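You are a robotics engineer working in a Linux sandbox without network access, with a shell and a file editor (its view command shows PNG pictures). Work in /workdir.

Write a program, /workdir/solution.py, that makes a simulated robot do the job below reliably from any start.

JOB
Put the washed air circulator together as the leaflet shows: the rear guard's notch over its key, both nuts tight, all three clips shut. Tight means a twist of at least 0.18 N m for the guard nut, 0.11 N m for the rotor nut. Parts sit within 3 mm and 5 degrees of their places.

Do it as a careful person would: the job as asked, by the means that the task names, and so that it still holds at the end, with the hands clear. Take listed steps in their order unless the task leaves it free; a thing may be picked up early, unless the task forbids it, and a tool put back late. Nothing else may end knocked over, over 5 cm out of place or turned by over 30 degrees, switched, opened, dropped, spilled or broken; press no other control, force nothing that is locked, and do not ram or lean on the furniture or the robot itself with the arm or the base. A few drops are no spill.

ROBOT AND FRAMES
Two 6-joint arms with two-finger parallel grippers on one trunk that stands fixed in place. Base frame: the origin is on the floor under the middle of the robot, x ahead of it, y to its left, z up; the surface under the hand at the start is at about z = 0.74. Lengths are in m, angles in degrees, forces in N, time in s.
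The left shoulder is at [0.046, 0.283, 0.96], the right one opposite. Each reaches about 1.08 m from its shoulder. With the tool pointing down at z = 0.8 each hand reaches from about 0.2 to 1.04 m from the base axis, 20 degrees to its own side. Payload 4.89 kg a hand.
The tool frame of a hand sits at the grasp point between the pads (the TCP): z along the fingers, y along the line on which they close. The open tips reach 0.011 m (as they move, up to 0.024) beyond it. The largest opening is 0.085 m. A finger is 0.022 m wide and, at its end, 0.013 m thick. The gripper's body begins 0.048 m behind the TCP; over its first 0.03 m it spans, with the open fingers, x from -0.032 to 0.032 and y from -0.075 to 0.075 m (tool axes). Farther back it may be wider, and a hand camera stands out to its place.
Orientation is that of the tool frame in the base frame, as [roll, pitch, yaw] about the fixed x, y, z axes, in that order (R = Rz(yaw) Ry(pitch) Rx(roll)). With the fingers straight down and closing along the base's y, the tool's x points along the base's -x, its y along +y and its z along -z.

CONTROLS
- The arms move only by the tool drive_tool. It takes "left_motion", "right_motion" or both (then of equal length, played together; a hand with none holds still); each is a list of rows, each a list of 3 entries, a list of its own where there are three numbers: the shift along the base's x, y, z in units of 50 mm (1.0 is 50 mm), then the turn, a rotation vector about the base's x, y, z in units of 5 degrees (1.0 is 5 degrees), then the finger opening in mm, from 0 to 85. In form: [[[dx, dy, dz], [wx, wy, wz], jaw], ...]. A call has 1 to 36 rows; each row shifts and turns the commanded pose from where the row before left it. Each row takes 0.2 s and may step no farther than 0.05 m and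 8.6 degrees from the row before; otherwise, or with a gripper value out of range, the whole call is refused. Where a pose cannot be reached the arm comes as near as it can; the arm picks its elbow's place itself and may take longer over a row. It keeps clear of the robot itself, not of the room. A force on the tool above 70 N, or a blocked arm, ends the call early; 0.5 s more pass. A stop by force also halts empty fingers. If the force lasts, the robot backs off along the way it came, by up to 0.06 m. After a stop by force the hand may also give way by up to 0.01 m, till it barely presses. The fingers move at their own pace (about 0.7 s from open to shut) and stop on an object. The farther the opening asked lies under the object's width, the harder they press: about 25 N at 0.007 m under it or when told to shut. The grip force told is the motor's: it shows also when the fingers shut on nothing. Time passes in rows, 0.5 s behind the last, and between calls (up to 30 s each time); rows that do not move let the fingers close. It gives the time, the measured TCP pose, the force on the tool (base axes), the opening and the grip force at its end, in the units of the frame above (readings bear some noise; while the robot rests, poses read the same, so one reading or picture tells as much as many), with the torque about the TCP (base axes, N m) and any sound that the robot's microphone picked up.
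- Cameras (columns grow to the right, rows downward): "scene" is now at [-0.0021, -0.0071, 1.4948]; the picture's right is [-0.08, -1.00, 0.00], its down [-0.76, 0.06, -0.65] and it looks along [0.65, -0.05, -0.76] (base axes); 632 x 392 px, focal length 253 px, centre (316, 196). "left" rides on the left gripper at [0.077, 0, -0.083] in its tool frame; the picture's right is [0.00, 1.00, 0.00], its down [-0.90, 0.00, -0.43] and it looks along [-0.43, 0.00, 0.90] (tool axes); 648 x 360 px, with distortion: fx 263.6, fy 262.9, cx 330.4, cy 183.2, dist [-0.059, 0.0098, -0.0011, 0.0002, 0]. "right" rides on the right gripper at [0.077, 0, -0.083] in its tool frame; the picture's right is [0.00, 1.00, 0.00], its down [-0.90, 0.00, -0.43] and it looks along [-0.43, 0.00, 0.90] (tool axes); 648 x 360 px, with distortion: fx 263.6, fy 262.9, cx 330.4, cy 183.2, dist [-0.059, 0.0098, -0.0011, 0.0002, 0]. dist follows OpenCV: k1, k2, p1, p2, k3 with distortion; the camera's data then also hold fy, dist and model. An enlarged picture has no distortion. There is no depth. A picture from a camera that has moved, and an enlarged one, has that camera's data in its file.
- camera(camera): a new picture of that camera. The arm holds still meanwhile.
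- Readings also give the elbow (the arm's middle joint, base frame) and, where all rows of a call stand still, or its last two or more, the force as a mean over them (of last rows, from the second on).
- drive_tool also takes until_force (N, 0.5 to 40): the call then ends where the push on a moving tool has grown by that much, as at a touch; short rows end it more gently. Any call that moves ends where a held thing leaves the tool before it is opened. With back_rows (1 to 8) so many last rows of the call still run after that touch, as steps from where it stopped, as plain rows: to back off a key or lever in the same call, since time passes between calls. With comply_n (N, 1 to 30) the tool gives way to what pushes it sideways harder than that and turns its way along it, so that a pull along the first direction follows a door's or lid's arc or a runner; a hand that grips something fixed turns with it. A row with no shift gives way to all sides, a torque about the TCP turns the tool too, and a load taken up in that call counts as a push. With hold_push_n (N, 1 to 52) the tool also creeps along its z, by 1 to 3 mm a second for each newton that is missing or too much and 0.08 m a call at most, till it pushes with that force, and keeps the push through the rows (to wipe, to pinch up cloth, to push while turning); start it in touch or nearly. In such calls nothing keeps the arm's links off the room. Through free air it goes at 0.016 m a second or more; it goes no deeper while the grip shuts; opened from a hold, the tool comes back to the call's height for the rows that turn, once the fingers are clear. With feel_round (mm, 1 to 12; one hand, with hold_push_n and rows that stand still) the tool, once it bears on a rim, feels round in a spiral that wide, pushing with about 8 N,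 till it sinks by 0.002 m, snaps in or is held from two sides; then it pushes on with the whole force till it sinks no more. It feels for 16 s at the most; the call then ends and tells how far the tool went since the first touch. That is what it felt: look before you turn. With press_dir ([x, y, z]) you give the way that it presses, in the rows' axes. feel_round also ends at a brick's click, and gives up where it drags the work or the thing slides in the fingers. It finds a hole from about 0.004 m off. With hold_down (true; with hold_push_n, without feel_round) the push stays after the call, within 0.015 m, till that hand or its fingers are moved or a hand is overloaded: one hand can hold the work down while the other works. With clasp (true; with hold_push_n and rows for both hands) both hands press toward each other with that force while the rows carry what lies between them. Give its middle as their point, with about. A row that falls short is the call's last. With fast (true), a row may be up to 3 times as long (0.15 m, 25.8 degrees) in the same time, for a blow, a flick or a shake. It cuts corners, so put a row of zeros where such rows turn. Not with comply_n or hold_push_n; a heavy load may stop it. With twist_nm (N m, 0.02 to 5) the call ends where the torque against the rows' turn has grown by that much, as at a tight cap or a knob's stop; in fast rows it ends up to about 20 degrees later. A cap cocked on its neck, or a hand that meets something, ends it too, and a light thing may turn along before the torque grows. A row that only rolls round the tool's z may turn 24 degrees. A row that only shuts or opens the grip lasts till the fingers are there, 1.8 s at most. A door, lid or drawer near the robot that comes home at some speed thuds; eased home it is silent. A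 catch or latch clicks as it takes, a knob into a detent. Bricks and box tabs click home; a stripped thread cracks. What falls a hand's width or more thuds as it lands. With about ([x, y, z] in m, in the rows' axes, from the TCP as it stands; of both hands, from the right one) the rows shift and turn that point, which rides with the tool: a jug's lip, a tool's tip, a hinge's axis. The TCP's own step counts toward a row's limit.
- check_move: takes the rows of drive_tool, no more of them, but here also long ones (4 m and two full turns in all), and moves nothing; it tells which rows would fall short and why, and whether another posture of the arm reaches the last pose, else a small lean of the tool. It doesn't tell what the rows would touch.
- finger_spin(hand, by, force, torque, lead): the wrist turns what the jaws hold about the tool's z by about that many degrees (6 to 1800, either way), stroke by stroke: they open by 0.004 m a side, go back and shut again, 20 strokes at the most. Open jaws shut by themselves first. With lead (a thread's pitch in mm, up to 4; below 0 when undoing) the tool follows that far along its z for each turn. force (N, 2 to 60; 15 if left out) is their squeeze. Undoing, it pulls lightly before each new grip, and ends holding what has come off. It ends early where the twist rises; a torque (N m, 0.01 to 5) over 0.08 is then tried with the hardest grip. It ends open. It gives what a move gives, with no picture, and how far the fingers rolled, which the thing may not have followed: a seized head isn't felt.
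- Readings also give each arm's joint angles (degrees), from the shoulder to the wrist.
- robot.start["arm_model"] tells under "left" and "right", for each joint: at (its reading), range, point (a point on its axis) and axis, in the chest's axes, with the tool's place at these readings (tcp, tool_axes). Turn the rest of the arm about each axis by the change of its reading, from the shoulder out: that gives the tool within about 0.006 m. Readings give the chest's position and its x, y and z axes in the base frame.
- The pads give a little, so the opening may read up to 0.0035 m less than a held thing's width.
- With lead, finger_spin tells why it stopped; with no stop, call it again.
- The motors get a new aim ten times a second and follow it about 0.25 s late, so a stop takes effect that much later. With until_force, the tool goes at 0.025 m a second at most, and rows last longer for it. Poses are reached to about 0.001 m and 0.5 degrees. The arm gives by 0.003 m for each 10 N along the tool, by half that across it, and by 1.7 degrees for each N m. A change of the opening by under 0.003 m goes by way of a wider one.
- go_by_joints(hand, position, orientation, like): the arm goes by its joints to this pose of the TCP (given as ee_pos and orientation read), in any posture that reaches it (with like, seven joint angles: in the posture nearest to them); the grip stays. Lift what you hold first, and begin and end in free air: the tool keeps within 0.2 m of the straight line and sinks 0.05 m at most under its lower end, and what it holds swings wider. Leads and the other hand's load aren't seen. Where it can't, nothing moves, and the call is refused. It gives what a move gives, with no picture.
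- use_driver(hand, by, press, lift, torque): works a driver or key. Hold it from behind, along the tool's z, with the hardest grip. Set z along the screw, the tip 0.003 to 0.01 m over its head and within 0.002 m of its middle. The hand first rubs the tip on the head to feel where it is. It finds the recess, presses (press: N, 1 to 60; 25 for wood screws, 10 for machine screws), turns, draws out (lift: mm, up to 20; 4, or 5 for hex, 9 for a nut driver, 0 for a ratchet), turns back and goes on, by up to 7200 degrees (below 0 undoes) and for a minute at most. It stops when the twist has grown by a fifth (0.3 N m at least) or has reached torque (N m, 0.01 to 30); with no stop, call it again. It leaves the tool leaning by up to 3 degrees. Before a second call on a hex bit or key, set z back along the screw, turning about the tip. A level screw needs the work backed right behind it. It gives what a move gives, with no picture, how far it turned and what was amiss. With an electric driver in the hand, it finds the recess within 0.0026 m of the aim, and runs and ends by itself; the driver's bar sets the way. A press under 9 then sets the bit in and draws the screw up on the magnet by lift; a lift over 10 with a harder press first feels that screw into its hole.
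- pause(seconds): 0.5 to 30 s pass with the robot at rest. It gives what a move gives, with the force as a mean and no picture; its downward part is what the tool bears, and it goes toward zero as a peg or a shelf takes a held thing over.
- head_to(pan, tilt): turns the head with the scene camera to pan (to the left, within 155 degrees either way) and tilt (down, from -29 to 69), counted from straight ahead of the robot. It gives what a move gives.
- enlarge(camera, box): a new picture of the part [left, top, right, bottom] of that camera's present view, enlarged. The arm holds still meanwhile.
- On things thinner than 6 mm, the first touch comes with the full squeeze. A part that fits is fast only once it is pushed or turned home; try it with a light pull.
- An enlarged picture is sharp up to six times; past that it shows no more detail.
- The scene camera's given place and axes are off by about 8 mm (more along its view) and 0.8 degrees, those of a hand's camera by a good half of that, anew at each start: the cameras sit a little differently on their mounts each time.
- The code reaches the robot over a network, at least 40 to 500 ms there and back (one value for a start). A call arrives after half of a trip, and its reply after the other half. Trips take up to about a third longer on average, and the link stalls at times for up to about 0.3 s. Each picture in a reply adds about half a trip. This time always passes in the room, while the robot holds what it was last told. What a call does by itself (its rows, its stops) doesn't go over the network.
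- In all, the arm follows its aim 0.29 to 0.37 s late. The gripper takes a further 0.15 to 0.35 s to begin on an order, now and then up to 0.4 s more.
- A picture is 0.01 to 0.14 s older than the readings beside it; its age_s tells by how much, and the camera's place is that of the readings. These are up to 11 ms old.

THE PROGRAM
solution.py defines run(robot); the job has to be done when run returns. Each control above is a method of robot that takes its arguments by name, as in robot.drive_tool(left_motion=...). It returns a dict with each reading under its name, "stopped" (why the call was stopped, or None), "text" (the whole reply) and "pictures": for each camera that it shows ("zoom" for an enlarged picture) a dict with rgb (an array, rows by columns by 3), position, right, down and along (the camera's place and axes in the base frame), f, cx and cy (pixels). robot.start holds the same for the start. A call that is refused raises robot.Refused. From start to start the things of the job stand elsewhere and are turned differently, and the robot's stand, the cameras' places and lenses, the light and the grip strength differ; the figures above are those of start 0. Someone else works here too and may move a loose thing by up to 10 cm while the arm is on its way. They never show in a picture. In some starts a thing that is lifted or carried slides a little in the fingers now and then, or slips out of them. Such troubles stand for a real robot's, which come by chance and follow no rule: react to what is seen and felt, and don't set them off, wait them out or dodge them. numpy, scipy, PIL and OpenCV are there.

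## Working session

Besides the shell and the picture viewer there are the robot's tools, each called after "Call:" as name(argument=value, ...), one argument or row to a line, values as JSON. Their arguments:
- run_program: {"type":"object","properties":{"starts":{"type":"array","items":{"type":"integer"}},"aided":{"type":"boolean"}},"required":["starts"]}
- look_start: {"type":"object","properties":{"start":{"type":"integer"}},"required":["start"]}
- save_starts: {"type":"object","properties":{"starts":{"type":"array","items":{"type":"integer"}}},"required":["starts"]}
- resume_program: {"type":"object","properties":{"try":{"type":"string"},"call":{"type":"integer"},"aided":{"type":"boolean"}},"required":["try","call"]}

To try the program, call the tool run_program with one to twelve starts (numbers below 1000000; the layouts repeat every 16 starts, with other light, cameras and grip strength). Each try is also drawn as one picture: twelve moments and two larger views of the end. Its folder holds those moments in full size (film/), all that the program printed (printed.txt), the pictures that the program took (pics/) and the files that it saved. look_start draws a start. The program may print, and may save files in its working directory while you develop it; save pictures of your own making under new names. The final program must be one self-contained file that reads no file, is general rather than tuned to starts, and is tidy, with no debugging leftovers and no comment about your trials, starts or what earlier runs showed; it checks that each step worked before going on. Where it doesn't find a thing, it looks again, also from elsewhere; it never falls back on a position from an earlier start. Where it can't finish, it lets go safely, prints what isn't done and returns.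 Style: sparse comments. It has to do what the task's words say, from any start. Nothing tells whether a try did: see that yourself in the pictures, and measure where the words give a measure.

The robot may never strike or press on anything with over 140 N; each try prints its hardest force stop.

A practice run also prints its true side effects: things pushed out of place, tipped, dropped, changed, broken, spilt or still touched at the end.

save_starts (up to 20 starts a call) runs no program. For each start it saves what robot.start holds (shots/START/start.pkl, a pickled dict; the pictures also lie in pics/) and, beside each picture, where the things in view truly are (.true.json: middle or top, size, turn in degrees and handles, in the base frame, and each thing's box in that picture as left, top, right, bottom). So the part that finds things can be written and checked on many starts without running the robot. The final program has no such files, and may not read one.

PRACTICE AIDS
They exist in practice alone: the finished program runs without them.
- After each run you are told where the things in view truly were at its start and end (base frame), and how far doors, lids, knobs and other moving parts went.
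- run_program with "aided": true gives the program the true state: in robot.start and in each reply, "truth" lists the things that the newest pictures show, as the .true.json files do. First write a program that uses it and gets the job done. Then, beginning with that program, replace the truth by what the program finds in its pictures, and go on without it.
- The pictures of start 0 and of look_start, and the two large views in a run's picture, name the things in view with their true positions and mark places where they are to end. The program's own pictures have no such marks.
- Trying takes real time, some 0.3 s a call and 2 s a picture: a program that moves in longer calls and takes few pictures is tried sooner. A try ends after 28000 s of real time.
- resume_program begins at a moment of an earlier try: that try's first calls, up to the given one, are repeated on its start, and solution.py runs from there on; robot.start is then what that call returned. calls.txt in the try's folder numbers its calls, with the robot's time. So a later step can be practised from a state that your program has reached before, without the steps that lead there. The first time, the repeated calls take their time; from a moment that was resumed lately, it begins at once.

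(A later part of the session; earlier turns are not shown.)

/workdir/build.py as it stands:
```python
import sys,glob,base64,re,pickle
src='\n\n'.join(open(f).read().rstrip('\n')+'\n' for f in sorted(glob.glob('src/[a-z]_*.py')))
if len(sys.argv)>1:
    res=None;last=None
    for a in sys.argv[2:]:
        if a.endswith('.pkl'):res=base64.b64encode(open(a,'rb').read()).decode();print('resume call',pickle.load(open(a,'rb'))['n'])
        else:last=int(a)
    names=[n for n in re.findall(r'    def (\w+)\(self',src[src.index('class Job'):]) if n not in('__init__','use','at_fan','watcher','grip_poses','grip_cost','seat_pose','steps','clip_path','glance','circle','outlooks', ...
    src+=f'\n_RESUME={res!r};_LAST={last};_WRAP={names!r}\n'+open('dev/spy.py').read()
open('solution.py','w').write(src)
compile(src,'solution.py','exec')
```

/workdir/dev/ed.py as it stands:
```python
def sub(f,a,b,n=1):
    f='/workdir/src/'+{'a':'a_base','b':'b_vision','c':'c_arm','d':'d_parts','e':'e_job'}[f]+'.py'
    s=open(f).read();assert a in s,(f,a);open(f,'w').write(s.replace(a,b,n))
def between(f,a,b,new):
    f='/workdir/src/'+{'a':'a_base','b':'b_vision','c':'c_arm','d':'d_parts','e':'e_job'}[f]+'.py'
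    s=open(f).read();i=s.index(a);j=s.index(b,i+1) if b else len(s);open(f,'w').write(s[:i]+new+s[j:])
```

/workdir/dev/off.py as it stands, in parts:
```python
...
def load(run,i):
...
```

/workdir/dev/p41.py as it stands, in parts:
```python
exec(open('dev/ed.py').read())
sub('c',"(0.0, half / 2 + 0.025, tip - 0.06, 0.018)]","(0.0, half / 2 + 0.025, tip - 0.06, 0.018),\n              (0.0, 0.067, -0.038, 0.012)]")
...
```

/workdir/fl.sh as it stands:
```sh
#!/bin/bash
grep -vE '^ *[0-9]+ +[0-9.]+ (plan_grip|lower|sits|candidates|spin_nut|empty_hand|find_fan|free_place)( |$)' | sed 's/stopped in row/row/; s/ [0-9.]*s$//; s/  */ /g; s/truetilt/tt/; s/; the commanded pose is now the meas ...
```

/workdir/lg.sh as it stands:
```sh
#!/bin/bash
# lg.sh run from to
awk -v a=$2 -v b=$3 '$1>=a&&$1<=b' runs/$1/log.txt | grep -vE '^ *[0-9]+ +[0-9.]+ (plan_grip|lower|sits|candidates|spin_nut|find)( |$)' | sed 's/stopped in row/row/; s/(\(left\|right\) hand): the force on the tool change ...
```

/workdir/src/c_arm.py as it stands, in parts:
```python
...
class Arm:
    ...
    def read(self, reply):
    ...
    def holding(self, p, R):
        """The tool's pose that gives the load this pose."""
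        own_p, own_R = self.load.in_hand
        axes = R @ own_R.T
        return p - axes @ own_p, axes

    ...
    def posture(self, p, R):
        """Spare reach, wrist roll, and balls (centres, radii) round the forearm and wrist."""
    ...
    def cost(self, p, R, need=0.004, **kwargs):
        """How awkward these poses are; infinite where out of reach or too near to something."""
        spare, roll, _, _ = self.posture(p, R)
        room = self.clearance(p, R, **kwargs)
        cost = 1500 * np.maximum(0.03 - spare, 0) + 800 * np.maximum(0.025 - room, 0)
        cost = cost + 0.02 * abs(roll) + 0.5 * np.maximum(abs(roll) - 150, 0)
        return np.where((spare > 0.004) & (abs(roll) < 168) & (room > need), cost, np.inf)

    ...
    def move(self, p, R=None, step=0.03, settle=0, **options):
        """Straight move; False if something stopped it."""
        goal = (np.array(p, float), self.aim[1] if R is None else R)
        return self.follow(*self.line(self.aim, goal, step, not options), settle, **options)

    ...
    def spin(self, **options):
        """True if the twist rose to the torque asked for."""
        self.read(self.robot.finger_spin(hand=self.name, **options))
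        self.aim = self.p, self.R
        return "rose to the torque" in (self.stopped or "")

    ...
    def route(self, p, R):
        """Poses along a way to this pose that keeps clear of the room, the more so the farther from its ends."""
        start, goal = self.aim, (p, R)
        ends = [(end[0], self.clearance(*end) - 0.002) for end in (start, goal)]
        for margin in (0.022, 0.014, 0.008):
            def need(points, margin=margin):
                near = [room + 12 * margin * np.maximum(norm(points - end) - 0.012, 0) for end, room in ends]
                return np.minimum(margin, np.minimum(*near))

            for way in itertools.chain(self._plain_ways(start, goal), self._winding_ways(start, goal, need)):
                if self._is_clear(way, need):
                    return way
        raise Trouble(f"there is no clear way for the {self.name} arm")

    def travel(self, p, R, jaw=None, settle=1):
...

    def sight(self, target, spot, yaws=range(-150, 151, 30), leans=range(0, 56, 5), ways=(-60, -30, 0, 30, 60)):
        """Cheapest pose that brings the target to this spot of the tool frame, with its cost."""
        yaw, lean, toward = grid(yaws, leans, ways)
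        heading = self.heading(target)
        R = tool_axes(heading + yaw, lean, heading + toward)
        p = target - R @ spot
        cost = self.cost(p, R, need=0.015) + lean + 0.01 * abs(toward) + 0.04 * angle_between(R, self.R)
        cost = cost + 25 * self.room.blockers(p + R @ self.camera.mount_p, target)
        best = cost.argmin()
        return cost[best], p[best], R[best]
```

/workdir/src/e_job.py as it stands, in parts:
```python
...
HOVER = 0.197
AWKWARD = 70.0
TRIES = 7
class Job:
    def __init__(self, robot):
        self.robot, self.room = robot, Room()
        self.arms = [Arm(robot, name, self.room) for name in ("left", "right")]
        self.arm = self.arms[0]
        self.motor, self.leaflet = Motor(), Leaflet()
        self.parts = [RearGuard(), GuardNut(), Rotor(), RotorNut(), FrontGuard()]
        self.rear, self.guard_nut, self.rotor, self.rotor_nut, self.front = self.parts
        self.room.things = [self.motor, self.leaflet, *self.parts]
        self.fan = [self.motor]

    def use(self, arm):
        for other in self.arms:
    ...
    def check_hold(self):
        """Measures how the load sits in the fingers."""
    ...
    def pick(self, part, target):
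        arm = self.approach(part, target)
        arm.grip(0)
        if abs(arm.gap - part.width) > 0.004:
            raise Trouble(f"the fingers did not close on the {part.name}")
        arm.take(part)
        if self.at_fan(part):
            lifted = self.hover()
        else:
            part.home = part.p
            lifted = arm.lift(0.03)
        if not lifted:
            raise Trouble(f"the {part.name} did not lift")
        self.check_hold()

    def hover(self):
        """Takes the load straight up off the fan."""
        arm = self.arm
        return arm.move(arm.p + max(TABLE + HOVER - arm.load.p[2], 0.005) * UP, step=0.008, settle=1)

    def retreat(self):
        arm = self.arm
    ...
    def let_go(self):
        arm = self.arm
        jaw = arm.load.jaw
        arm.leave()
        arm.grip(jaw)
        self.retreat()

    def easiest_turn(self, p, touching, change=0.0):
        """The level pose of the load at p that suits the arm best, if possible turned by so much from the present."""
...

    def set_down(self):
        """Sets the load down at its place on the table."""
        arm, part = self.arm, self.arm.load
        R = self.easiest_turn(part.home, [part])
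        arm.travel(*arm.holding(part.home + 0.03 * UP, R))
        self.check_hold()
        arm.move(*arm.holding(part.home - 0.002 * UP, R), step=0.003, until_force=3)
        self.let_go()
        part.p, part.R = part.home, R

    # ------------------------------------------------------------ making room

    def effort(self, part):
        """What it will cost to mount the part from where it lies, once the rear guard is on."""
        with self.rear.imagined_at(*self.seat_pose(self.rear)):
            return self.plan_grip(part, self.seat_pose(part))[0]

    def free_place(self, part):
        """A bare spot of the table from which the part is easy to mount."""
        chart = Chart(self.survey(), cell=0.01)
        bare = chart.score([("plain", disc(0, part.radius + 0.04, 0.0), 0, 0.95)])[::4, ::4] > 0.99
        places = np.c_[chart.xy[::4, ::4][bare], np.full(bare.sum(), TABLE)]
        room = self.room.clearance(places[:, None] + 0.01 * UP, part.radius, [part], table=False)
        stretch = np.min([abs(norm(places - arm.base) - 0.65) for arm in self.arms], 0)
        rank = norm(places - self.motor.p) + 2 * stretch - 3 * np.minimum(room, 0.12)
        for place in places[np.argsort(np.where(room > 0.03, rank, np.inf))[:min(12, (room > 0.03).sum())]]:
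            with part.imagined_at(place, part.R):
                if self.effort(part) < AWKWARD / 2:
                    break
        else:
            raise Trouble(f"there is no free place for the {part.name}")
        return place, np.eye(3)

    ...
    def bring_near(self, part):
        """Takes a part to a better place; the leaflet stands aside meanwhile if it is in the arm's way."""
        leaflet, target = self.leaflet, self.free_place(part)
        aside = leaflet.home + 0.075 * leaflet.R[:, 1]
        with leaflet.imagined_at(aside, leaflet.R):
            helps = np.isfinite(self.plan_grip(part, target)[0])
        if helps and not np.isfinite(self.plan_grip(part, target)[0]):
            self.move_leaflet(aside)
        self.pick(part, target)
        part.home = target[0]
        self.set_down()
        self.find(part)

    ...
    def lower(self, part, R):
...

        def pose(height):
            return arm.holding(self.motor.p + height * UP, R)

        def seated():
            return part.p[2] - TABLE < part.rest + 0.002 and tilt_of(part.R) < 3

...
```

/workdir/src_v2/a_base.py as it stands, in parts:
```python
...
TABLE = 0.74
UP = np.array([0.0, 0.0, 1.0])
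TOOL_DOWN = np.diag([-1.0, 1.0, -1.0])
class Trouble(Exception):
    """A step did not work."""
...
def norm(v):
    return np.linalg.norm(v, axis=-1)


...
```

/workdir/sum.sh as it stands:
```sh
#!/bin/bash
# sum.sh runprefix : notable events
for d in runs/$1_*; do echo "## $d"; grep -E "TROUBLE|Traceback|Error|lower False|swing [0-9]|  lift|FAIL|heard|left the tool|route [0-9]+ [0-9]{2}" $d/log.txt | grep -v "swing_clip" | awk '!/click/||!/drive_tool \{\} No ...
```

```bash
cd /workdir && cat > dev/p42.py <<'E'
exec(open('dev/ed.py').read())
sub('e','AWKWARD = 70.0','AWKWARD = 50.0')
sub('e','< AWKWARD / 2:','< 0.6 * AWKWARD:')
sub('e',"""        def pose(height):
            return arm.holding(self.motor.p + height * UP, R)
""","""        def pose(height, twist=0.0):
            return arm.holding(self.motor.p + height * UP, R @ spin(twist))
""")
sub('e',"""            self.check_hold()
            return seated()
""","""            self.check_hold()
            if not seated() and part.p[2] - TABLE < part.rest + 0.004:
                # The plate rests on the key: a small turn each way lets the notch drop over it.
                for twist in (4.0, -4.0, 0.0):
                    arm.move(*pose(part.rest - 0.0005, twist), step=0.002, until_force=2)
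                self.check_hold()
            return seated()
""")
E
python3 dev/p42.py; python3 build.py spy
```

```text
(no output)
```

Call:
run_program(
  starts=[56,57,68,67,74,79],
  aided=true,
)

```text
start 56: the program ran to its end; ended at 920 s after 277 calls; force stops 0; side effects: none; picture: runs/035_start56/film.png
truly, at the start (base frame, m): circulator motor middle [0.792, 0.212, 0.824], turned -65.0 degrees; rear wire guard middle [0.787, 0.462, 0.761], turned -5.0 degrees; rotor middle [0.952, -0.194, 0.754], turned -95.0 degrees; front wire guard middle [0.721, -0.219, 0.769], turned 178.0 degrees; guard nut middle [0.812, 0.039, 0.748], turned -34.0 degrees; rotor nut middle [0.928, 0.21, 0.751], turned 70.0 degrees; lower guard clip middle [0.776, 0.345, 0.777], turned to -0.0 degrees (shut 90.0, open 0.0); left guard clip middle [0.699, 0.515, 0.777], turned to -0.0 degrees (shut 90.0, open 0.0)
truly, at the end (base frame, m): circulator motor middle [0.793, 0.213, 0.824], turned -67.0 degrees; rear wire guard middle [0.802, 0.216, 0.866], turned -67.0 degrees; rotor middle [0.797, 0.212, 0.882], turned -60.0 degrees; front wire guard middle [0.794, 0.212, 0.91], turned -157.0 degrees; guard nut middle [0.793, 0.213, 0.856], turned -113.0 degrees; rotor nut middle [0.793, 0.213, 0.907], turned -139.0 degrees
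truly, parts that move: lower guard clip turns from 90 (shut) to 0 (open) degrees: -0 at the start, -0 to 90 on the way, 90 at the end; left guard clip turns from 90 (shut) to 0 (open) degrees: -0 at the start, -0 to 90 on the way, 90 at the end; right guard clip turns from 90 (shut) to 0 (open) degrees: -0 at the start, -0 to 90 on the way, 90 at the end
The air circulator is assembled.

start 57: the program ran to its end; ended at 908 s after 274 calls; force stops 0; side effects: none; picture: runs/035_start57/film.png
truly, at the start (base frame, m): circulator motor middle [0.761, 0.176, 0.824], turned 119.0 degrees; rear wire guard middle [0.764, 0.517, 0.761], turned -106.0 degrees; rotor middle [0.957, -0.137, 0.754], turned -164.0 degrees; front wire guard middle [0.739, -0.077, 0.769], turned -101.0 degrees; guard nut middle [0.929, 0.198, 0.748], turned -57.0 degrees; rotor nut middle [0.868, 0.337, 0.751], turned 116.0 degrees; right guard clip middle [0.78, 0.415, 0.777], turned to -0.0 degrees (shut 90.0, open 0.0); lower guard clip middle [0.652, 0.55, 0.777], turned to -0.0 degrees (shut 90.0, open 0.0)
truly, at the end (base frame, m): circulator motor middle [0.761, 0.176, 0.824], turned 117.0 degrees; rear wire guard middle [0.753, 0.172, 0.866], turned 118.0 degrees; rotor middle [0.761, 0.171, 0.882], turned -140.0 degrees; front wire guard middle [0.762, 0.175, 0.91], turned -79.0 degrees; guard nut middle [0.761, 0.176, 0.856], turned 129.0 degrees; rotor nut middle [0.761, 0.176, 0.907], turned 162.0 degrees; right guard clip middle [0.68, 0.226, 0.893], turned to 89.9 degrees (shut 90.0, open 0.0)
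truly, parts that move: right guard clip turns from 90 (shut) to 0 (open) degrees: -0 at the start, -0 to 90 on the way, 89.9 at the end; lower guard clip turns from 90 (shut) to 0 (open) degrees: -0 at the start, -0 to 90 on the way, 90 at the end; left guard clip turns from 90 (shut) to 0 (open) degrees: -0 at the start, -0 to 90 on the way, 90 at the end
Looking again, because the fingers did not close on the front guard.
The air circulator is assembled.

start 68: the program ran to its end; ended at 1003 s after 311 calls; force stops 0; side effects: none; picture: runs/035_start68/film.png
truly, at the start (base frame, m): circulator motor middle [0.77, 0.205, 0.824], turned -90.0 degrees; rear wire guard middle [0.787, 0.487, 0.761], turned -158.0 degrees; rotor middle [0.943, -0.097, 0.754], turned 113.0 degrees; front wire guard middle [0.712, -0.111, 0.769], turned 2.0 degrees; guard nut middle [0.65, 0.216, 0.748], turned 31.0 degrees; rotor nut middle [0.878, 0.244, 0.751], turned 89.0 degrees; right guard clip middle [0.716, 0.412, 0.777], turned to -0.0 degrees (shut 90.0, open 0.0)
truly, at the end (base frame, m): circulator motor middle [0.768, 0.205, 0.824], turned -97.0 degrees; rear wire guard middle [0.778, 0.204, 0.866], turned -97.0 degrees; rotor middle [0.764, 0.205, 0.882], turned 130.0 degrees; front wire guard middle [0.768, 0.204, 0.91], turned 26.0 degrees; guard nut middle [0.768, 0.205, 0.856], turned 66.0 degrees; rotor nut middle [0.768, 0.205, 0.907], turned 144.0 degrees; lower guard clip middle [0.674, 0.217, 0.892], turned to 90.0 degrees (shut 90.0, open 0.0)
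truly, parts that move: right guard clip turns from 90 (shut) to 0 (open) degrees: -0 at the start, -0 to 90 on the way, 90 at the end; left guard clip turns from 90 (shut) to 0 (open) degrees: -0 at the start, -0 to 90 on the way, 90 at the end; lower guard clip turns from 90 (shut) to 0 (open) degrees: -0 at the start, -0 to 90 on the way, 90 at the end
The air circulator is assembled.

start 67: the program ran to its end; ended at 899 s after 278 calls; force stops 0; side effects: none; picture: runs/035_start67/film.png
truly, at the start (base frame, m): circulator motor middle [0.687, 0.079, 0.824], turned 90.0 degrees; rear wire guard middle [0.757, 0.38, 0.761], turned 93.0 degrees; rotor middle [0.981, -0.214, 0.754], turned 169.0 degrees; front wire guard middle [0.711, -0.22, 0.769], turned -151.0 degrees; guard nut middle [0.998, 0.23, 0.748], turned -65.0 degrees; rotor nut middle [0.878, 0.025, 0.751], turned 46.0 degrees; left guard clip middle [0.718, 0.285, 0.777], turned to -0.0 degrees (shut 90.0, open 0.0); right guard clip middle [0.707, 0.471, 0.777], turned to -0.0 degrees (shut 90.0, open 0.0); lower guard clip middle [0.874, 0.387, 0.777], turned to -0.0 degrees (shut 90.0, open 0.0)
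truly, at the end (base frame, m): circulator motor middle [0.687, 0.079, 0.824], turned 83.0 degrees; rear wire guard middle [0.678, 0.081, 0.866], turned 82.0 degrees; rotor middle [0.685, 0.075, 0.882], turned -171.0 degrees; front wire guard middle [0.688, 0.08, 0.91], turned -130.0 degrees; guard nut middle [0.687, 0.079, 0.856], turned -89.0 degrees; rotor nut middle [0.687, 0.079, 0.907], turned 6.0 degrees; right guard clip middle [0.652, 0.168, 0.892], turned to 90.0 degrees (shut 90.0, open 0.0)
truly, parts that move: left guard clip turns from 90 (shut) to 0 (open) degrees: -0 at the start, -0 to 90 on the way, 90 at the end; right guard clip turns from 90 (shut) to 0 (open) degrees: -0 at the start, -0 to 90 on the way, 90 at the end; lower guard clip turns from 90 (shut) to 0 (open) degrees: -0 at the start, -0 to 90 on the way, 90 at the end
Looking again, because the fingers did not close on the front guard.
The air circulator is assembled.

start 74: the program ran to its end; ended at 966 s after 310 calls; force stops 0; side effects: none; picture: runs/035_start74/film.png
truly, at the start (base frame, m): circulator motor middle [0.771, -0.07, 0.824], turned 155.0 degrees; rear wire guard middle [0.486, -0.211, 0.761], turned 179.0 degrees; rotor middle [0.967, -0.023, 0.754], turned 3.0 degrees; front wire guard middle [1.061, -0.227, 0.769], turned 11.0 degrees; guard nut middle [0.679, -0.329, 0.748], turned 81.0 degrees; rotor nut middle [0.614, 0.019, 0.751], turned -23.0 degrees; left guard clip middle [0.578, -0.256, 0.777], turned to -0.0 degrees (shut 90.0, open 0.0); leaflet middle [0.788, 0.164, 0.873], turned 1.0 degrees; right guard clip middle [0.392, -0.254, 0.777], turned to -0.0 degrees (shut 90.0, open 0.0); lower guard clip middle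 [0.487, -0.093, 0.777], turned to -0.0 degrees (shut 90.0, open 0.0)
truly, at the end (base frame, m): circulator motor middle [0.77, -0.069, 0.824], turned 148.0 degrees; rear wire guard middle [0.764, -0.077, 0.866], turned 149.0 degrees; rotor middle [0.775, -0.067, 0.882], turned -33.0 degrees; front wire guard middle [0.77, -0.069, 0.91], turned 23.0 degrees; guard nut middle [0.77, -0.069, 0.856], turned 84.0 degrees; rotor nut middle [0.77, -0.069, 0.907], turned 49.0 degrees
truly, parts that move: left guard clip turns from 90 (shut) to 0 (open) degrees: -0 at the start, -0 to 90 on the way, 90 at the end; right guard clip turns from 90 (shut) to 0 (open) degrees: -0 at the start, -0 to 90 on the way, 90 at the end; lower guard clip turns from 90 (shut) to 0 (open) degrees: -0 at the start, -0 to 90 on the way, 90 at the end
Looking again, because the right arm was stopped: stopped in row 15 (right hand): the held thing left the tool; the commanded pose is now the measured one.
Looking again, because the fingers did not close on the guard nut.
The air circulator is assembled.

start 79: the program ran to its end; ended at 1029 s after 332 calls; force stops 0; side effects: none; picture: runs/035_start79/film.png
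truly, at the start (base frame, m): circulator motor middle [0.807, 0.105, 0.824], turned 135.0 degrees; rear wire guard middle [0.777, 0.407, 0.761], turned 46.0 degrees; rotor middle [0.928, -0.152, 0.754], turned -174.0 degrees; front wire guard middle [0.725, -0.176, 0.769], turned 78.0 degrees; guard nut middle [0.96, 0.067, 0.748], turned 140.0 degrees; rotor nut middle [0.984, 0.147, 0.751], turned -40.0 degrees; left guard clip middle [0.68, 0.37, 0.777], turned to -0.0 degrees (shut 90.0, open 0.0); lower guard clip middle [0.861, 0.326, 0.777], turned to -0.0 degrees (shut 90.0, open 0.0); right guard clip middle [0.809, 0.505, 0.777], turned to -0.0 degrees (shut 90.0, open 0.0)
truly, at the end (base frame, m): circulator motor middle [0.807, 0.104, 0.824], turned 135.0 degrees; rear wire guard middle [0.801, 0.098, 0.866], turned 136.0 degrees; rotor middle [0.808, 0.1, 0.882], turned -133.0 degrees; front wire guard middle [0.808, 0.105, 0.91], turned 96.0 degrees; guard nut middle [0.807, 0.104, 0.856], turned 178.0 degrees; rotor nut middle [0.807, 0.104, 0.907], turned -2.0 degrees
truly, parts that move: left guard clip turns from 90 (shut) to 0 (open) degrees: -0 at the start, -0 to 90 on the way, 90 at the end; lower guard clip turns from 90 (shut) to 0 (open) degrees: -0 at the start, -0 to 90 on the way, 90 at the end; right guard clip turns from 90 (shut) to 0 (open) degrees: -0 at the start, -0 to 90 on the way, 90 at the end
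Looking again, because there is no clear way for the right arm.
The air circulator is assembled.
```

```bash
cd /workdir && ./sum.sh 035
```

```text
## runs/035_start56
## runs/035_start57
 87 209.9 lift [22.9 -0.3 29.4] room 29.2
 157 516.6 gauge rotor nut HELD FAIL [58] p [762.3 179.4 197.2] moved [0. 0. 0.] tilt 0.4 | err [-0.7 1.3 -0.3] tt 1
 198 747.1 !! TROUBLE the fingers did not close on the front guard
 204 757.4 gauge front guard FAIL [12 0] p [739.2 -75.7 -0. ] moved [0. 0. 0.] tilt 0.0 | err [20.2 78.3 0.5] tt 0
 206 759.9 gauge front guard FAIL [6 0] p [739.2 -75.7 -0. ] moved [0. 0. 0.] tilt 0.0 | err [20.2 78.3 0.5] tt 0
 236 819.9 swing 0 1 views 40 true [-0.0]
 246 841.5 swing 0 6 views 10 true [-0.0]
## runs/035_start67
 154 484.2 lift [ 8.4 1.1 30.1] room 16.0
 201 734.4 !! TROUBLE the fingers did not close on the front guard
 207 744.8 gauge front guard FAIL [9 0] p [ 709.9 -219.9 0. ] moved [0. 0. 0.] tilt 0.0 | err [-35.1 -61.9 0.5] tt 0
 209 747.1 gauge front guard FAIL [8 0] p [ 709.9 -219.9 0. ] moved [0. 0. 0.] tilt 0.0 | err [-35.1 -61.9 0.5] tt 0
 215 755.6 swing 120 1 views 70 true [-0.0]
 225 777.4 swing 120 6 views 10 true [-0.0]
 254 845.0 > {} row 12 (right hand): the held thing left the tool {'heard': 'click'} z 0.9153 gap 0.014 F [-0.9, -2.8, -0.7]
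## runs/035_start68
 273 913.2 swing 0 1 views 30 true [-0.0]
 283 935.7 swing 0 6 views 0 true [-0.0]
 288 950.4 > {} row 12 (left hand): the held thing left the tool {'heard': 'click'} z 0.9176 gap 0.0145 F [-3.5, 0.4, 0.4]
## runs/035_start74
 72 160.7 > {} row 15 (right hand): the held thing left the tool {'heard': 'thud'} z 0.8373 gap 0.0 F [-0.4, 0.7, 0.4]
 72 160.7 !! TROUBLE the right arm was stopped: row 15 (right hand): the held thing left the tool
 108 231.9 -> lower False
 130 278.0 !! TROUBLE the fingers did not close on the guard nut
 136 289.6 gauge guard nut FAIL [0 0 0] p [ 679. -327.9 0. ] moved [0. 0. 0.] tilt 0.0 | err [-92. 12.1 -0.5] tt 0
 138 291.8 gauge guard nut FAIL [0 0 0] p [ 679. -327.9 0. ] moved [0. 0. 0.] tilt 0.0 | err [-92. 12.1 -0.5] tt 0
 296 939.3 > {} row 12 (right hand): the held thing left the tool {'heard': 'click'} z 0.917 gap 0.0138 F [1.4, -1.5, -0.4]
 305 956.3 > {} row 11 (right hand): the held thing left the tool {'heard': 'click'} z 0.9189 gap 0.0141 F [-1.5, 1.3, -0.6]
## runs/035_start79
 102 220.3 gauge rotor nut HELD FAIL [62] p [983.1 146.5 28.4] moved [0. 0. 0.] tilt 0.0 | err [ 1.1 1.5 -0.1] tt 0
 105 232.8 gauge rotor nut HELD FAIL [58] p [ 680.1 -400.6 29.5] moved [0. 0. 0.] tilt 0.1 | err [1.1 0.4 0. ] tt 0
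 192 566.0 !! TROUBLE there is no clear way for the right arm
 272 905.8 swing 0 1 views 60 true [-0.0]
 282 929.1 swing 0 6 views 0 true [-0.0]
```

```bash
cd /workdir && ./lg.sh 035_start79 182 215 150; grep "\-> place" runs/035_*/log.txt | cut -c6-; ./lg.sh 035_start74 98 112 150
```

```text
 182 540.9 -> sits False
 182 540.9 -> plan right lean 10 cost 15
 182 540.9 -> plan right lean 10 cost 15
 185 552.3 gauge rotor ok [ 98 100] p [ 930.9 -148.1 -0. ] moved [ 0.4 0.1 -0. ] tilt 0.0 | err [-0.] tt 0
 188 558.2 grip 0 gap 33.3
 190 560.0 gauge rotor HELD ok [ 97 100] p [ 932.6 -145.2 24.7] moved [ 1. 1.8 -5.8] tilt 4.8 | err [0.7] tt 4
 192 566.0 gauge rear guard ok [ 95 85 92 0 92 100] p [806.2 105.7 105.2] moved [-1. 0.9 -0. ] tilt 0.0 | err [-0.5 1. 0.2] tt 0 dyaw 0.1
 192 566.0 !! TROUBLE there is no clear way for the right arm
 192 566.0 recover rotor
 192 566.0 empty_hand
 193 584.0 set_down
 195 589.6 gauge rotor HELD ok [ 99 100] p [ 931.9 -147. 30.6] moved [ 0.1 -0.1 -0.2] tilt 0.3 | err [-0.4] tt 0
 196 593.4 > drive_tool {'until_force': 3} row 11 FORCE's line, as far along as the tool got {} z 0.7877 gap 0.0333 F [0.0, 0.8, 0.2]
 198 596.4 find_fan
 201 605.2 gauge rear guard ok [100 68 100 18 100 100] p [807.3 104.2 105.2] moved [ 1.1 -1.5 -0. ] tilt 0.0 | err [ 0.6 -0.5 0.2] tt 0 dyaw -0.0
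 204 614.2 gauge rotor ok [100 100] p [ 930.9 -147.5 -0. ] moved [ 0. 0.6 -0. ] tilt 0.0 | err [-0.] tt 0
 204 614.2 -> sits False
 204 614.2 -> plan right lean 10 cost 10
 204 614.2 -> plan right lean 10 cost 10
 206 617.3 gauge rotor ok [ 97 100] p [ 931. -147.6 -0. ] moved [ 0. -0.1 -0. ] tilt 0.0 | err [-0.] tt 0
 209 623.5 grip 0 gap 34.8
 211 625.2 gauge rotor HELD ok [ 95 100] p [ 931.3 -147.1 30. ] moved [0.4 0.5 0.1] tilt 0.3 | err [0.] tt 0
 213 631.1 gauge rear guard ok [100 92 100 0 92 100] p [806.5 105.7 105.2] moved [-0.8 1.4 -0. ] tilt 0.0 | err [-0.2 1. 0.2] tt 0 dyaw 0.1
 215 635.0 gauge rotor HELD ok [ 93 100] p [805.2 106.6 196.9] moved [-0.3 0.2 -0.5] tilt 0.6 | err [-0.1] tt 1
035_start56/log.txt:  66  161.9    -> place [680. 320. 740.]
035_start68/log.txt:  65  152.8    -> place [680. 320. 740.]
035_start68/log.txt:  93  205.4    -> place [680.  80. 740.]
035_start74/log.txt:  62  130.7    -> place [400.  80. 740.]
035_start79/log.txt:  65  143.7    -> place [680. 240. 740.]
035_start79/log.txt:  94  200.0    -> place [ 680. -400.  740.]
 99 214.2 gauge motor ok [75 90 83] p [770.2 -68.5 0. ] moved [-1.1 0.5 -0. ] tilt 0.0 | err [-0.8 1.5 0.5] tt 0 dyaw 0.4
 101 218.3 gauge rear guard HELD ok [ 82 97 100 93 57 42] p [771.4 -69.3 196.8] moved [-0.5 0.2 0.2] tilt 0.1 | err [ 0.4 0.1 -0.2] tt 0 dyaw 0.3
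 104 224.4 gauge rear guard HELD ok [80 62 97 91 57 57] p [769.8 -67.7 132.1] moved [ 0.2 0.2 -0.1] tilt 0.2 | err [0.7 0.7 0.1] tt 0 dyaw 0.3
 106 228.5 feel [ 0. -0.1 -0.9]
 108 231.9 gauge rear guard HELD ok [80 56 97 64 64 57] p [771.5 -69.8 110.4] moved [ 1.7 -1.4 4.9] tilt 3.4 | err [ 0.7 0.4 -0.5] tt 3 dyaw -0.2
 108 231.9 -> lower False
 110 236.9 gauge rear guard HELD ok [80 97 98 91 64 42] p [771.9 -69.3 197.1] moved [0.4 0. 0.5] tilt 3.2 | err [ 1.2 -0. 0.3] tt 3 dyaw -0.3
 112 241.8 gauge motor ok [75 90 83] p [770.4 -69. 0. ] moved [ 0.2 -0.5 -0. ] tilt 0.0 | err [-0.6 1. 0.5] tt 0 dyaw 0.4
```

```bash
cd /workdir && cat > dev/p43.py <<'E'
exec(open('dev/ed.py').read())
sub('c','yaws=range(-150, 151, 30), leans','yaws=range(-180, 180, 30), leans')
sub('c','''"""Cheapest pose that brings the target to this spot of the tool frame, with its cost."""''','''"""Cheapest pose that brings the target to this spot of the tool frame, with its cost; a load stays level."""''')
sub('c','''heading + toward)
        p = target''','''heading + toward)
        if self.load:
            R = R @ TOOL_DOWN @ self.load.in_hand[1].T
        p = target''')
sub('c','''        start, goal = self.aim, (p, R)
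        ends''','''        start, goal = self.aim, (p, R)
        if self.posture(p, R)[0] < 0:
            raise Trouble(f"the {self.name} arm does not reach so far")
        ends''')
between('e','    def set_down','    # ------------------------------------------------------------ making room','''    def set_down(self, place):
        """Sets the load down on the table; at a new place it lets go only after a touch."""
        arm, part = self.arm, self.arm.load
        R = self.easiest_turn(place, [part])
        arm.travel(*arm.holding(place + 0.03 * UP, R))
        self.check_hold()
        if arm.move(*arm.holding(place - 0.003 * UP, R), step=0.003, until_force=3) and place is not part.home:
            self.unsafe_places.append(place)
            raise Trouble(f"no table was felt under the {part.name}")
        self.let_go()
        part.p, part.R = place, R

''')
sub('e','''        self.fan = [self.motor]
''','''        self.fan = [self.motor]
        self.unsafe_places = []
''')
sub('e','''        stretch = np.min(''','''        for unsafe in self.unsafe_places:
            room[norm(places - unsafe) < 0.1] = 0
        stretch = np.min(''')
sub('e','''        part.home = target[0]
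        self.set_down()
''','''        self.set_down(target[0])
''')
sub('e','                self.set_down()\n','                self.set_down(part.home)\n')
E
python3 dev/p43.py; python3 build.py spy
```

```text
(no output)
```

Call:
run_program(
  starts=[80,81,82,83,84,85,86,87],
  aided=true,
)

```text
start 80: the program ran to its end; ended at 855 s after 241 calls; force stops 0; side effects: none; picture: runs/036_start80/film.png
truly, at the start (base frame, m): circulator motor middle [0.736, -0.174, 0.824], turned -160.0 degrees; rear wire guard middle [0.466, -0.124, 0.761], turned -14.0 degrees; rotor middle [0.948, 0.027, 0.754], turned 51.0 degrees; front wire guard middle [1.011, -0.184, 0.769], turned 89.0 degrees; guard nut middle [0.807, 0.096, 0.748], turned -70.0 degrees; rotor nut middle [0.786, 0.001, 0.751], turned 145.0 degrees; lower guard clip middle [0.437, -0.237, 0.777], turned to -0.0 degrees (shut 90.0, open 0.0); right guard clip middle [0.567, -0.104, 0.777], turned to -0.0 degrees (shut 90.0, open 0.0); leaflet middle [0.795, 0.26, 0.873], turned 0.0 degrees; left guard clip middle [0.386, -0.058, 0.777], turned to -0.0 degrees (shut 90.0, open 0.0)
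truly, at the end (base frame, m): circulator motor middle [0.736, -0.17, 0.824], turned -164.0 degrees; rear wire guard middle [0.738, -0.18, 0.866], turned -165.0 degrees; rotor middle [0.737, -0.166, 0.882], turned 15.0 degrees; front wire guard middle [0.736, -0.17, 0.91], turned 71.0 degrees; guard nut middle [0.736, -0.17, 0.856], turned -102.0 degrees; rotor nut middle [0.736, -0.17, 0.907], turned -108.0 degrees; right guard clip middle [0.669, -0.238, 0.892], turned to 90.0 degrees (shut 90.0, open 0.0)
truly, parts that move: lower guard clip turns from 90 (shut) to 0 (open) degrees: -0 at the start, -0 to 90 on the way, 90 at the end; right guard clip turns from 90 (shut) to 0 (open) degrees: -0 at the start, -0 to 90 on the way, 90 at the end; left guard clip turns from 90 (shut) to 0 (open) degrees: -0 at the start, -0 to 90 on the way, 90 at the end
The air circulator is assembled.

start 81: the program ran to its end; ended at 884 s after 277 calls; force stops 0; side effects: none; picture: runs/036_start81/film.png
truly, at the start (base frame, m): circulator motor middle [0.746, 0.141, 0.824], turned 127.0 degrees; rear wire guard middle [0.898, 0.36, 0.761], turned -93.0 degrees; rotor middle [0.929, -0.164, 0.754], turned -90.0 degrees; front wire guard middle [0.73, -0.098, 0.769], turned -17.0 degrees; guard nut middle [0.914, 0.08, 0.748], turned 2.0 degrees; rotor nut middle [0.926, -0.061, 0.751], turned -78.0 degrees; lower guard clip middle [0.781, 0.366, 0.777], turned to -0.0 degrees (shut 90.0, open 0.0)
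truly, at the end (base frame, m): circulator motor middle [0.746, 0.143, 0.824], turned 121.0 degrees; rear wire guard middle [0.738, 0.139, 0.866], turned 122.0 degrees; rotor middle [0.75, 0.142, 0.882], turned -71.0 degrees; front wire guard middle [0.746, 0.145, 0.91], turned -2.0 degrees; guard nut middle [0.746, 0.143, 0.856], turned -52.0 degrees; rotor nut middle [0.746, 0.143, 0.907], turned -61.0 degrees; right guard clip middle [0.663, 0.189, 0.893], turned to 90.0 degrees (shut 90.0, open 0.0)
truly, parts that move: lower guard clip turns from 90 (shut) to 0 (open) degrees: -0 at the start, -0 to 90 on the way, 90 at the end; right guard clip turns from 90 (shut) to 0 (open) degrees: -0 at the start, -0 to 90 on the way, 90 at the end; left guard clip turns from 90 (shut) to 0 (open) degrees: -0 at the start, -0 to 90 on the way, 90 at the end
Looking again, because the front guard did not lift.
The air circulator is assembled.

start 82: the program ran to its end; ended at 880 s after 258 calls; force stops 0; side effects: none; picture: runs/036_start82/film.png
truly, at the start (base frame, m): circulator motor middle [0.781, 0.055, 0.824], turned -20.0 degrees; rear wire guard middle [0.767, 0.403, 0.761], turned -7.0 degrees; rotor middle [0.974, -0.214, 0.754], turned -163.0 degrees; front wire guard middle [0.757, -0.236, 0.769], turned 92.0 degrees; guard nut middle [0.957, 0.166, 0.748], turned 4.0 degrees; rotor nut middle [0.905, -0.085, 0.751], turned 135.0 degrees; lower guard clip middle [0.753, 0.287, 0.777], turned to -0.0 degrees (shut 90.0, open 0.0); left guard clip middle [0.679, 0.458, 0.777], turned to -0.0 degrees (shut 90.0, open 0.0)
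truly, at the end (base frame, m): circulator motor middle [0.78, 0.055, 0.824], turned -21.0 degrees; rear wire guard middle [0.783, 0.063, 0.866], turned -22.0 degrees; rotor middle [0.779, 0.049, 0.882], turned -154.0 degrees; front wire guard middle [0.779, 0.055, 0.91], turned 117.0 degrees; guard nut middle [0.78, 0.055, 0.856], turned 6.0 degrees; rotor nut middle [0.78, 0.055, 0.907], turned 73.0 degrees
truly, parts that move: lower guard clip turns from 90 (shut) to 0 (open) degrees: -0 at the start, -0 to 90 on the way, 90 at the end; left guard clip turns from 90 (shut) to 0 (open) degrees: -0 at the start, -0 to 90 on the way, 90 at the end; right guard clip turns from 90 (shut) to 0 (open) degrees: -0 at the start, -0 to 90 on the way, 90 at the end
Looking again, because the fingers did not close on the rotor nut.
The air circulator is assembled.

start 83: the program ran to its end; ended at 970 s after 297 calls; force stops 0; side effects: none; picture: runs/036_start83/film.png
truly, at the start (base frame, m): circulator motor middle [0.687, 0.079, 0.824], turned 90.0 degrees; rear wire guard middle [0.757, 0.38, 0.761], turned 93.0 degrees; rotor middle [0.981, -0.214, 0.754], turned 169.0 degrees; front wire guard middle [0.711, -0.22, 0.769], turned -151.0 degrees; guard nut middle [0.998, 0.23, 0.748], turned -65.0 degrees; rotor nut middle [0.878, 0.025, 0.751], turned 46.0 degrees; left guard clip middle [0.718, 0.285, 0.777], turned to -0.0 degrees (shut 90.0, open 0.0); right guard clip middle [0.707, 0.471, 0.777], turned to -0.0 degrees (shut 90.0, open 0.0); lower guard clip middle [0.874, 0.387, 0.777], turned to -0.0 degrees (shut 90.0, open 0.0)
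truly, at the end (base frame, m): circulator motor middle [0.686, 0.079, 0.824], turned 87.0 degrees; rear wire guard middle [0.676, 0.08, 0.866], turned 86.0 degrees; rotor middle [0.684, 0.075, 0.882], turned -172.0 degrees; front wire guard middle [0.685, 0.079, 0.91], turned -103.0 degrees; guard nut middle [0.686, 0.079, 0.856], turned -146.0 degrees; rotor nut middle [0.686, 0.079, 0.907], turned 13.0 degrees; right guard clip middle [0.644, 0.164, 0.892], turned to 90.0 degrees (shut 90.0, open 0.0)
truly, parts that move: left guard clip turns from 90 (shut) to 0 (open) degrees: -0 at the start, -0 to 90 on the way, 90 at the end; right guard clip turns from 90 (shut) to 0 (open) degrees: -0 at the start, -0 to 90 on the way, 90 at the end; lower guard clip turns from 90 (shut) to 0 (open) degrees: -0 at the start, -0 to 90 on the way, 90 at the end
Looking again, because the fingers did not close on the front guard.
The air circulator is assembled.

start 84: the program ran to its end; ended at 1088 s after 358 calls; force stops 0; side effects: none; picture: runs/036_start84/film.png
truly, at the start (base frame, m): circulator motor middle [0.77, 0.205, 0.824], turned -90.0 degrees; rear wire guard middle [0.787, 0.487, 0.761], turned -158.0 degrees; rotor middle [0.943, -0.097, 0.754], turned 113.0 degrees; front wire guard middle [0.712, -0.111, 0.769], turned 2.0 degrees; guard nut middle [0.65, 0.216, 0.748], turned 31.0 degrees; rotor nut middle [0.878, 0.244, 0.751], turned 89.0 degrees; right guard clip middle [0.716, 0.412, 0.777], turned to -0.0 degrees (shut 90.0, open 0.0); lower guard clip middle [0.743, 0.596, 0.777], turned to -0.0 degrees (shut 90.0, open 0.0); left guard clip middle [0.89, 0.481, 0.777], turned to -0.0 degrees (shut 90.0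, open 0.0)
truly, at the end (base frame, m): circulator motor middle [0.769, 0.205, 0.824], turned -100.0 degrees; rear wire guard middle [0.778, 0.204, 0.866], turned -100.0 degrees; rotor middle [0.764, 0.206, 0.882], turned 111.0 degrees; front wire guard middle [0.77, 0.206, 0.91], turned 25.0 degrees; guard nut middle [0.769, 0.205, 0.856], turned 95.0 degrees; rotor nut middle [0.769, 0.205, 0.907], turned 164.0 degrees; lower guard clip middle [0.676, 0.223, 0.892], turned to 90.0 degrees (shut 90.0, open 0.0)
truly, parts that move: right guard clip turns from 90 (shut) to 0 (open) degrees: -0 at the start, -0 to 90 on the way, 90 at the end; lower guard clip turns from 90 (shut) to 0 (open) degrees: -0 at the start, -0 to 90 on the way, 90 at the end; left guard clip turns from 90 (shut) to 0 (open) degrees: -0 at the start, -0 to 90 on the way, 90 at the end
Looking again, because the fingers did not close on the guard nut.
The air circulator is assembled.

start 85: the program ran to its end; ended at 935 s after 282 calls; force stops 0; side effects: none; picture: runs/036_start85/film.png
truly, at the start (base frame, m): circulator motor middle [0.804, -0.256, 0.824], turned -99.0 degrees; rear wire guard middle [0.52, -0.171, 0.761], turned -4.0 degrees; rotor middle [0.945, -0.053, 0.754], turned 79.0 degrees; front wire guard middle [1.008, -0.25, 0.769], turned -91.0 degrees; guard nut middle [0.676, -0.174, 0.748], turned -77.0 degrees; rotor nut middle [0.744, -0.045, 0.751], turned 4.0 degrees; lower guard clip middle [0.512, -0.288, 0.777], turned to -0.0 degrees (shut 90.0, open 0.0); right guard clip middle [0.616, -0.134, 0.777], turned to -0.0 degrees (shut 90.0, open 0.0); left guard clip middle [0.43, -0.12, 0.777], turned to -0.0 degrees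 (shut 90.0, open 0.0); leaflet middle [0.916, 0.156, 0.873], turned 1.0 degrees
truly, at the end (base frame, m): circulator motor middle [0.804, -0.255, 0.824], turned -100.0 degrees; rear wire guard middle [0.814, -0.258, 0.866], turned -99.0 degrees; rotor middle [0.8, -0.253, 0.882], turned 92.0 degrees; front wire guard middle [0.804, -0.255, 0.91], turned 66.0 degrees; guard nut middle [0.804, -0.255, 0.856], turned -70.0 degrees; rotor nut middle [0.804, -0.255, 0.907], turned -4.0 degrees; lower guard clip middle [0.71, -0.242, 0.892], turned to 90.0 degrees (shut 90.0, open 0.0)
truly, parts that move: lower guard clip turns from 90 (shut) to 0 (open) degrees: -0 at the start, -0 to 90 on the way, 90 at the end; right guard clip turns from 90 (shut) to 0 (open) degrees: -0 at the start, -0 to 90 on the way, 90 at the end; left guard clip turns from 90 (shut) to 0 (open) degrees: -0 at the start, -0 to 90 on the way, 90 at the end
Looking again, because the right arm was stopped: stopped in row 36 (right hand): the held thing left the tool; the commanded pose is now the measured one.
The air circulator is assembled.

start 86: the program ran to its end; ended at 1222 s after 434 calls; force stops 0; side effects: none; picture: runs/036_start86/film.png
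truly, at the start (base frame, m): circulator motor middle [0.798, -0.046, 0.824], turned -18.0 degrees; rear wire guard middle [0.55, -0.11, 0.761], turned 99.0 degrees; rotor middle [1.079, 0.137, 0.754], turned -105.0 degrees; front wire guard middle [1.028, -0.118, 0.769], turned -174.0 degrees; guard nut middle [0.665, 0.109, 0.748], turned -53.0 degrees; rotor nut middle [0.814, 0.129, 0.751], turned -154.0 degrees; left guard clip middle [0.52, -0.208, 0.777], turned to -0.0 degrees (shut 90.0, open 0.0); lower guard clip middle [0.666, -0.092, 0.777], turned to -0.0 degrees (shut 90.0, open 0.0); right guard clip middle [0.492, -0.024, 0.777], turned to -0.0 degrees (shut 90.0, open 0.0); leaflet middle [0.759, 0.288, 0.873], turned -1.0 degrees
truly, at the end (base frame, m): circulator motor middle [0.797, -0.047, 0.824], turned -18.0 degrees; rear wire guard middle [0.8, -0.038, 0.866], turned -20.0 degrees; rotor middle [0.797, -0.052, 0.882], turned -143.0 degrees; front wire guard middle [0.796, -0.047, 0.91], turned 164.0 degrees; guard nut middle [0.797, -0.047, 0.856], turned -27.0 degrees; rotor nut middle [0.797, -0.047, 0.907], turned -122.0 degrees
truly, parts that move: left guard clip turns from 90 (shut) to 0 (open) degrees: -0 at the start, -0 to 90 on the way, 90 at the end; lower guard clip turns from 90 (shut) to 0 (open) degrees: -0 at the start, -0 to 90 on the way, 90 at the end; right guard clip turns from 90 (shut) to 0 (open) degrees: -0 at the start, -0 to 90 on the way, 90 at the end
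Looking again, because the rotor is out of reach.
Looking again, because the rotor is out of reach.
Looking again, because no table was felt under the rotor.
The air circulator is assembled.

start 87: the program ran to its end; ended at 974 s after 296 calls; force stops 0; side effects: none; picture: runs/036_start87/film.png
truly, at the start (base frame, m): circulator motor middle [0.763, 0.126, 0.824], turned 26.0 degrees; rear wire guard middle [0.811, 0.419, 0.761], turned -135.0 degrees; rotor middle [0.945, -0.172, 0.754], turned 10.0 degrees; front wire guard middle [0.724, -0.188, 0.769], turned -29.0 degrees; guard nut middle [0.927, 0.154, 0.748], turned -119.0 degrees; rotor nut middle [0.979, 0.08, 0.751], turned -121.0 degrees; right guard clip middle [0.777, 0.321, 0.777], turned to -0.0 degrees (shut 90.0, open 0.0); lower guard clip middle [0.728, 0.501, 0.777], turned to -0.0 degrees (shut 90.0, open 0.0); left guard clip middle [0.908, 0.453, 0.777], turned to -0.0 degrees (shut 90.0, open 0.0)
truly, at the end (base frame, m): circulator motor middle [0.763, 0.124, 0.824], turned 22.0 degrees; rear wire guard middle [0.758, 0.134, 0.866], turned 22.0 degrees; rotor middle [0.767, 0.127, 0.882], turned -17.0 degrees; front wire guard middle [0.763, 0.124, 0.91], turned -13.0 degrees; guard nut middle [0.763, 0.124, 0.856], turned 7.0 degrees; rotor nut middle [0.763, 0.124, 0.907], turned -93.0 degrees
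truly, parts that move: right guard clip turns from 90 (shut) to 0 (open) degrees: -0 at the start, -0 to 90 on the way, 90 at the end; lower guard clip turns from 90 (shut) to 0 (open) degrees: -0 at the start, -0 to 90 on the way, 90 at the end; left guard clip turns from 90 (shut) to 0 (open) degrees: -0 at the start, -0 to 90 on the way, 90 at the end
Looking again, because the right arm was stopped: stopped in row 16 (right hand): the held thing left the tool; the commanded pose is now the measured one.
Looking again, because the fan is not where it was.
Looking again, because the front guard did not lift.
The air circulator is assembled.
```

```bash
cd /workdir && sed -i 's/| grep -v "swing_clip"/| grep -vE "swing_clip|swing [0-9]+ 1 views|  lift|click|rotor nut HELD FAIL"/' sum.sh; ./sum.sh 036
```

```text
## runs/036_start80
## runs/036_start81
 200 723.0 swing 120 6 views 10 true [-0.0]
 206 738.0 > {} row 5 (left hand): the held thing left the tool {} z 0.8416 gap 0.0 F [-0.2, -0.9, -1.5]
 206 738.0 !! TROUBLE the front guard did not lift
 267 857.4 swing 120 6 views 10 true [-0.0]
## runs/036_start82
 148 496.7 !! TROUBLE the fingers did not close on the rotor nut
 154 510.1 gauge rotor nut FAIL [0] p [904.9 -85.4 0. ] moved [0. 0. 0.] tilt 0.0 | err [-76.1 -56.4 -0.5] tt 0
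 156 512.8 gauge rotor nut FAIL [0] p [904.9 -85.4 0. ] moved [0. 0. 0.] tilt 0.0 | err [-76.1 -56.4 -0.5] tt 0
## runs/036_start83
 214 782.4 swing 0 6 views 0 true [-0.0]
 219 796.0 !! TROUBLE the fingers did not close on the front guard
 225 807.2 gauge front guard FAIL [11 0] p [ 711. -220.7 0. ] moved [0. 0. 0.] tilt 0.0 | err [-92. 28.3 0.5] tt 0
 227 809.8 gauge front guard FAIL [13 0] p [ 711. -220.7 0. ] moved [0. 0. 0.] tilt 0.0 | err [-92. 28.3 0.5] tt 0
 251 871.6 -> lower False
## runs/036_start84
 128 285.9 -> lower False
 153 336.2 !! TROUBLE the fingers did not close on the guard nut
 159 349.3 gauge guard nut FAIL [0 0 0] p [680.7 319.2 0. ] moved [0. 0. 0.] tilt 0.0 | err [-74.3 2.2 -0.5] tt 0
 161 352.2 gauge guard nut FAIL [0 0 0] p [680.7 319.2 0. ] moved [0. 0. 0.] tilt 0.0 | err [-74.3 2.2 -0.5] tt 0
 311 975.4 swing 0 6 views 0 true [-0.0]
 348 1062.3 swing 0 6 views 30 true [31.0]
## runs/036_start85
 198 743.8 swing 0 6 views 0 true [-0.0]
 207 777.1 > {} row 36 (right hand): the held thing left the tool {'heard': 'thud'} z 1.1575 gap 0.0002 F [0.5, 0.3, -0.9]
 207 777.1 !! TROUBLE the right arm was stopped: row 36 (right hand): the held thing left the tool
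 214 789.5 gauge front guard FAIL [4 0] p [669. -76.1 0. ] moved [0. 0. 0.] tilt 0.0 | err [137. 4.9 0.5] tt 0
 216 792.1 gauge front guard FAIL [9 0] p [669. -76.1 0. ] moved [0. 0. 0.] tilt 0.0 | err [137. 4.9 0.5] tt 0
 254 866.6 swing 0 6 views 0 true [-0.0]
## runs/036_start86
 65 143.2 !! TROUBLE the rotor is out of reach
 96 211.4 !! TROUBLE the rotor is out of reach
 159 350.4 !! TROUBLE no table was felt under the rotor
 180 389.9 gauge rotor FAIL [0 0] p [1075.4 141.9 0. ] moved [0. 0. 0.] tilt 0.0 | err [-2.] tt 5
 182 392.2 gauge rotor FAIL [0 0] p [1075.4 141.9 0. ] moved [0. 0. 0.] tilt 0.0 | err [-2.] tt 5
 197 424.8 gauge rotor FAIL [ 0 25] p [ 955.8 -574.6 0. ] moved [0. 0. 0.] tilt 0.0 | err [-2.] tt 5
 199 427.0 gauge rotor FAIL [ 0 50] p [ 955.8 -574.6 0. ] moved [0. 0. 0.] tilt 0.0 | err [-2.] tt 5
 201 434.6 gauge rotor FAIL [10 45] p [642.9 124.3 0. ] moved [0. 0. 0.] tilt 0.0 | err [-2.] tt 5
 203 436.8 gauge rotor FAIL [10 20] p [642.9 124.3 0. ] moved [0. 0. 0.] tilt 0.0 | err [-2.] tt 5
 205 443.4 gauge rotor FAIL [0 0] p [ 879.7 -702.8 0. ] moved [0. 0. 0.] tilt 0.0 | err [-2.] tt 5
 207 445.5 gauge rotor FAIL [0 4] p [ 879.7 -702.8 0. ] moved [0. 0. 0.] tilt 0.0 | err [-2.] tt 5
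 395 1140.9 gauge front guard HELD FAIL [43 49] p [798.1 -45.9 196.1] moved [0. 0. 0.] tilt 0.4 | err [-0.1 1.2 -0.4] tt 1
 398 1145.8 gauge front guard HELD FAIL [42 47] p [796.5 -46.4 155.1] moved [0. 0. 0.] tilt 0.3 | err [ 0.6 0.7 -0.4] tt 0
## runs/036_start87
 131 475.6 > {} row 16 (right hand): the held thing left the tool {'heard': 'thud'} z 1.0061 gap 0.0 F [0.4, -0.1, -0.4]
 131 475.6 !! TROUBLE the right arm was stopped: row 16 (right hand): the held thing left the tool
 139 492.9 gauge rotor FAIL [10 33] p [787.9 -63.2 0. ] moved [0. 0. 0.] tilt 0.0 | err [0.] tt 1
 141 495.7 gauge rotor FAIL [ 8 29] p [787.9 -63.2 0. ] moved [0. 0. 0.] tilt 0.0 | err [0.] tt 1
 219 811.3 gauge rear guard FAIL [ 23 14 11 12 64 100] p [760.4 126.1 104.3] moved [0. 0. 0.] tilt 0.0 | err [-1.3 -0.2 -0.7] tt 0 dyaw 0.4
 219 811.3 !! TROUBLE the fan is not where it was
 237 852.9 > {} row 5 (left hand): the held thing left the tool {} z 0.8403 gap 0.0 F [-0.3, 0.3, 0.3]
 237 852.9 !! TROUBLE the front guard did not lift
```

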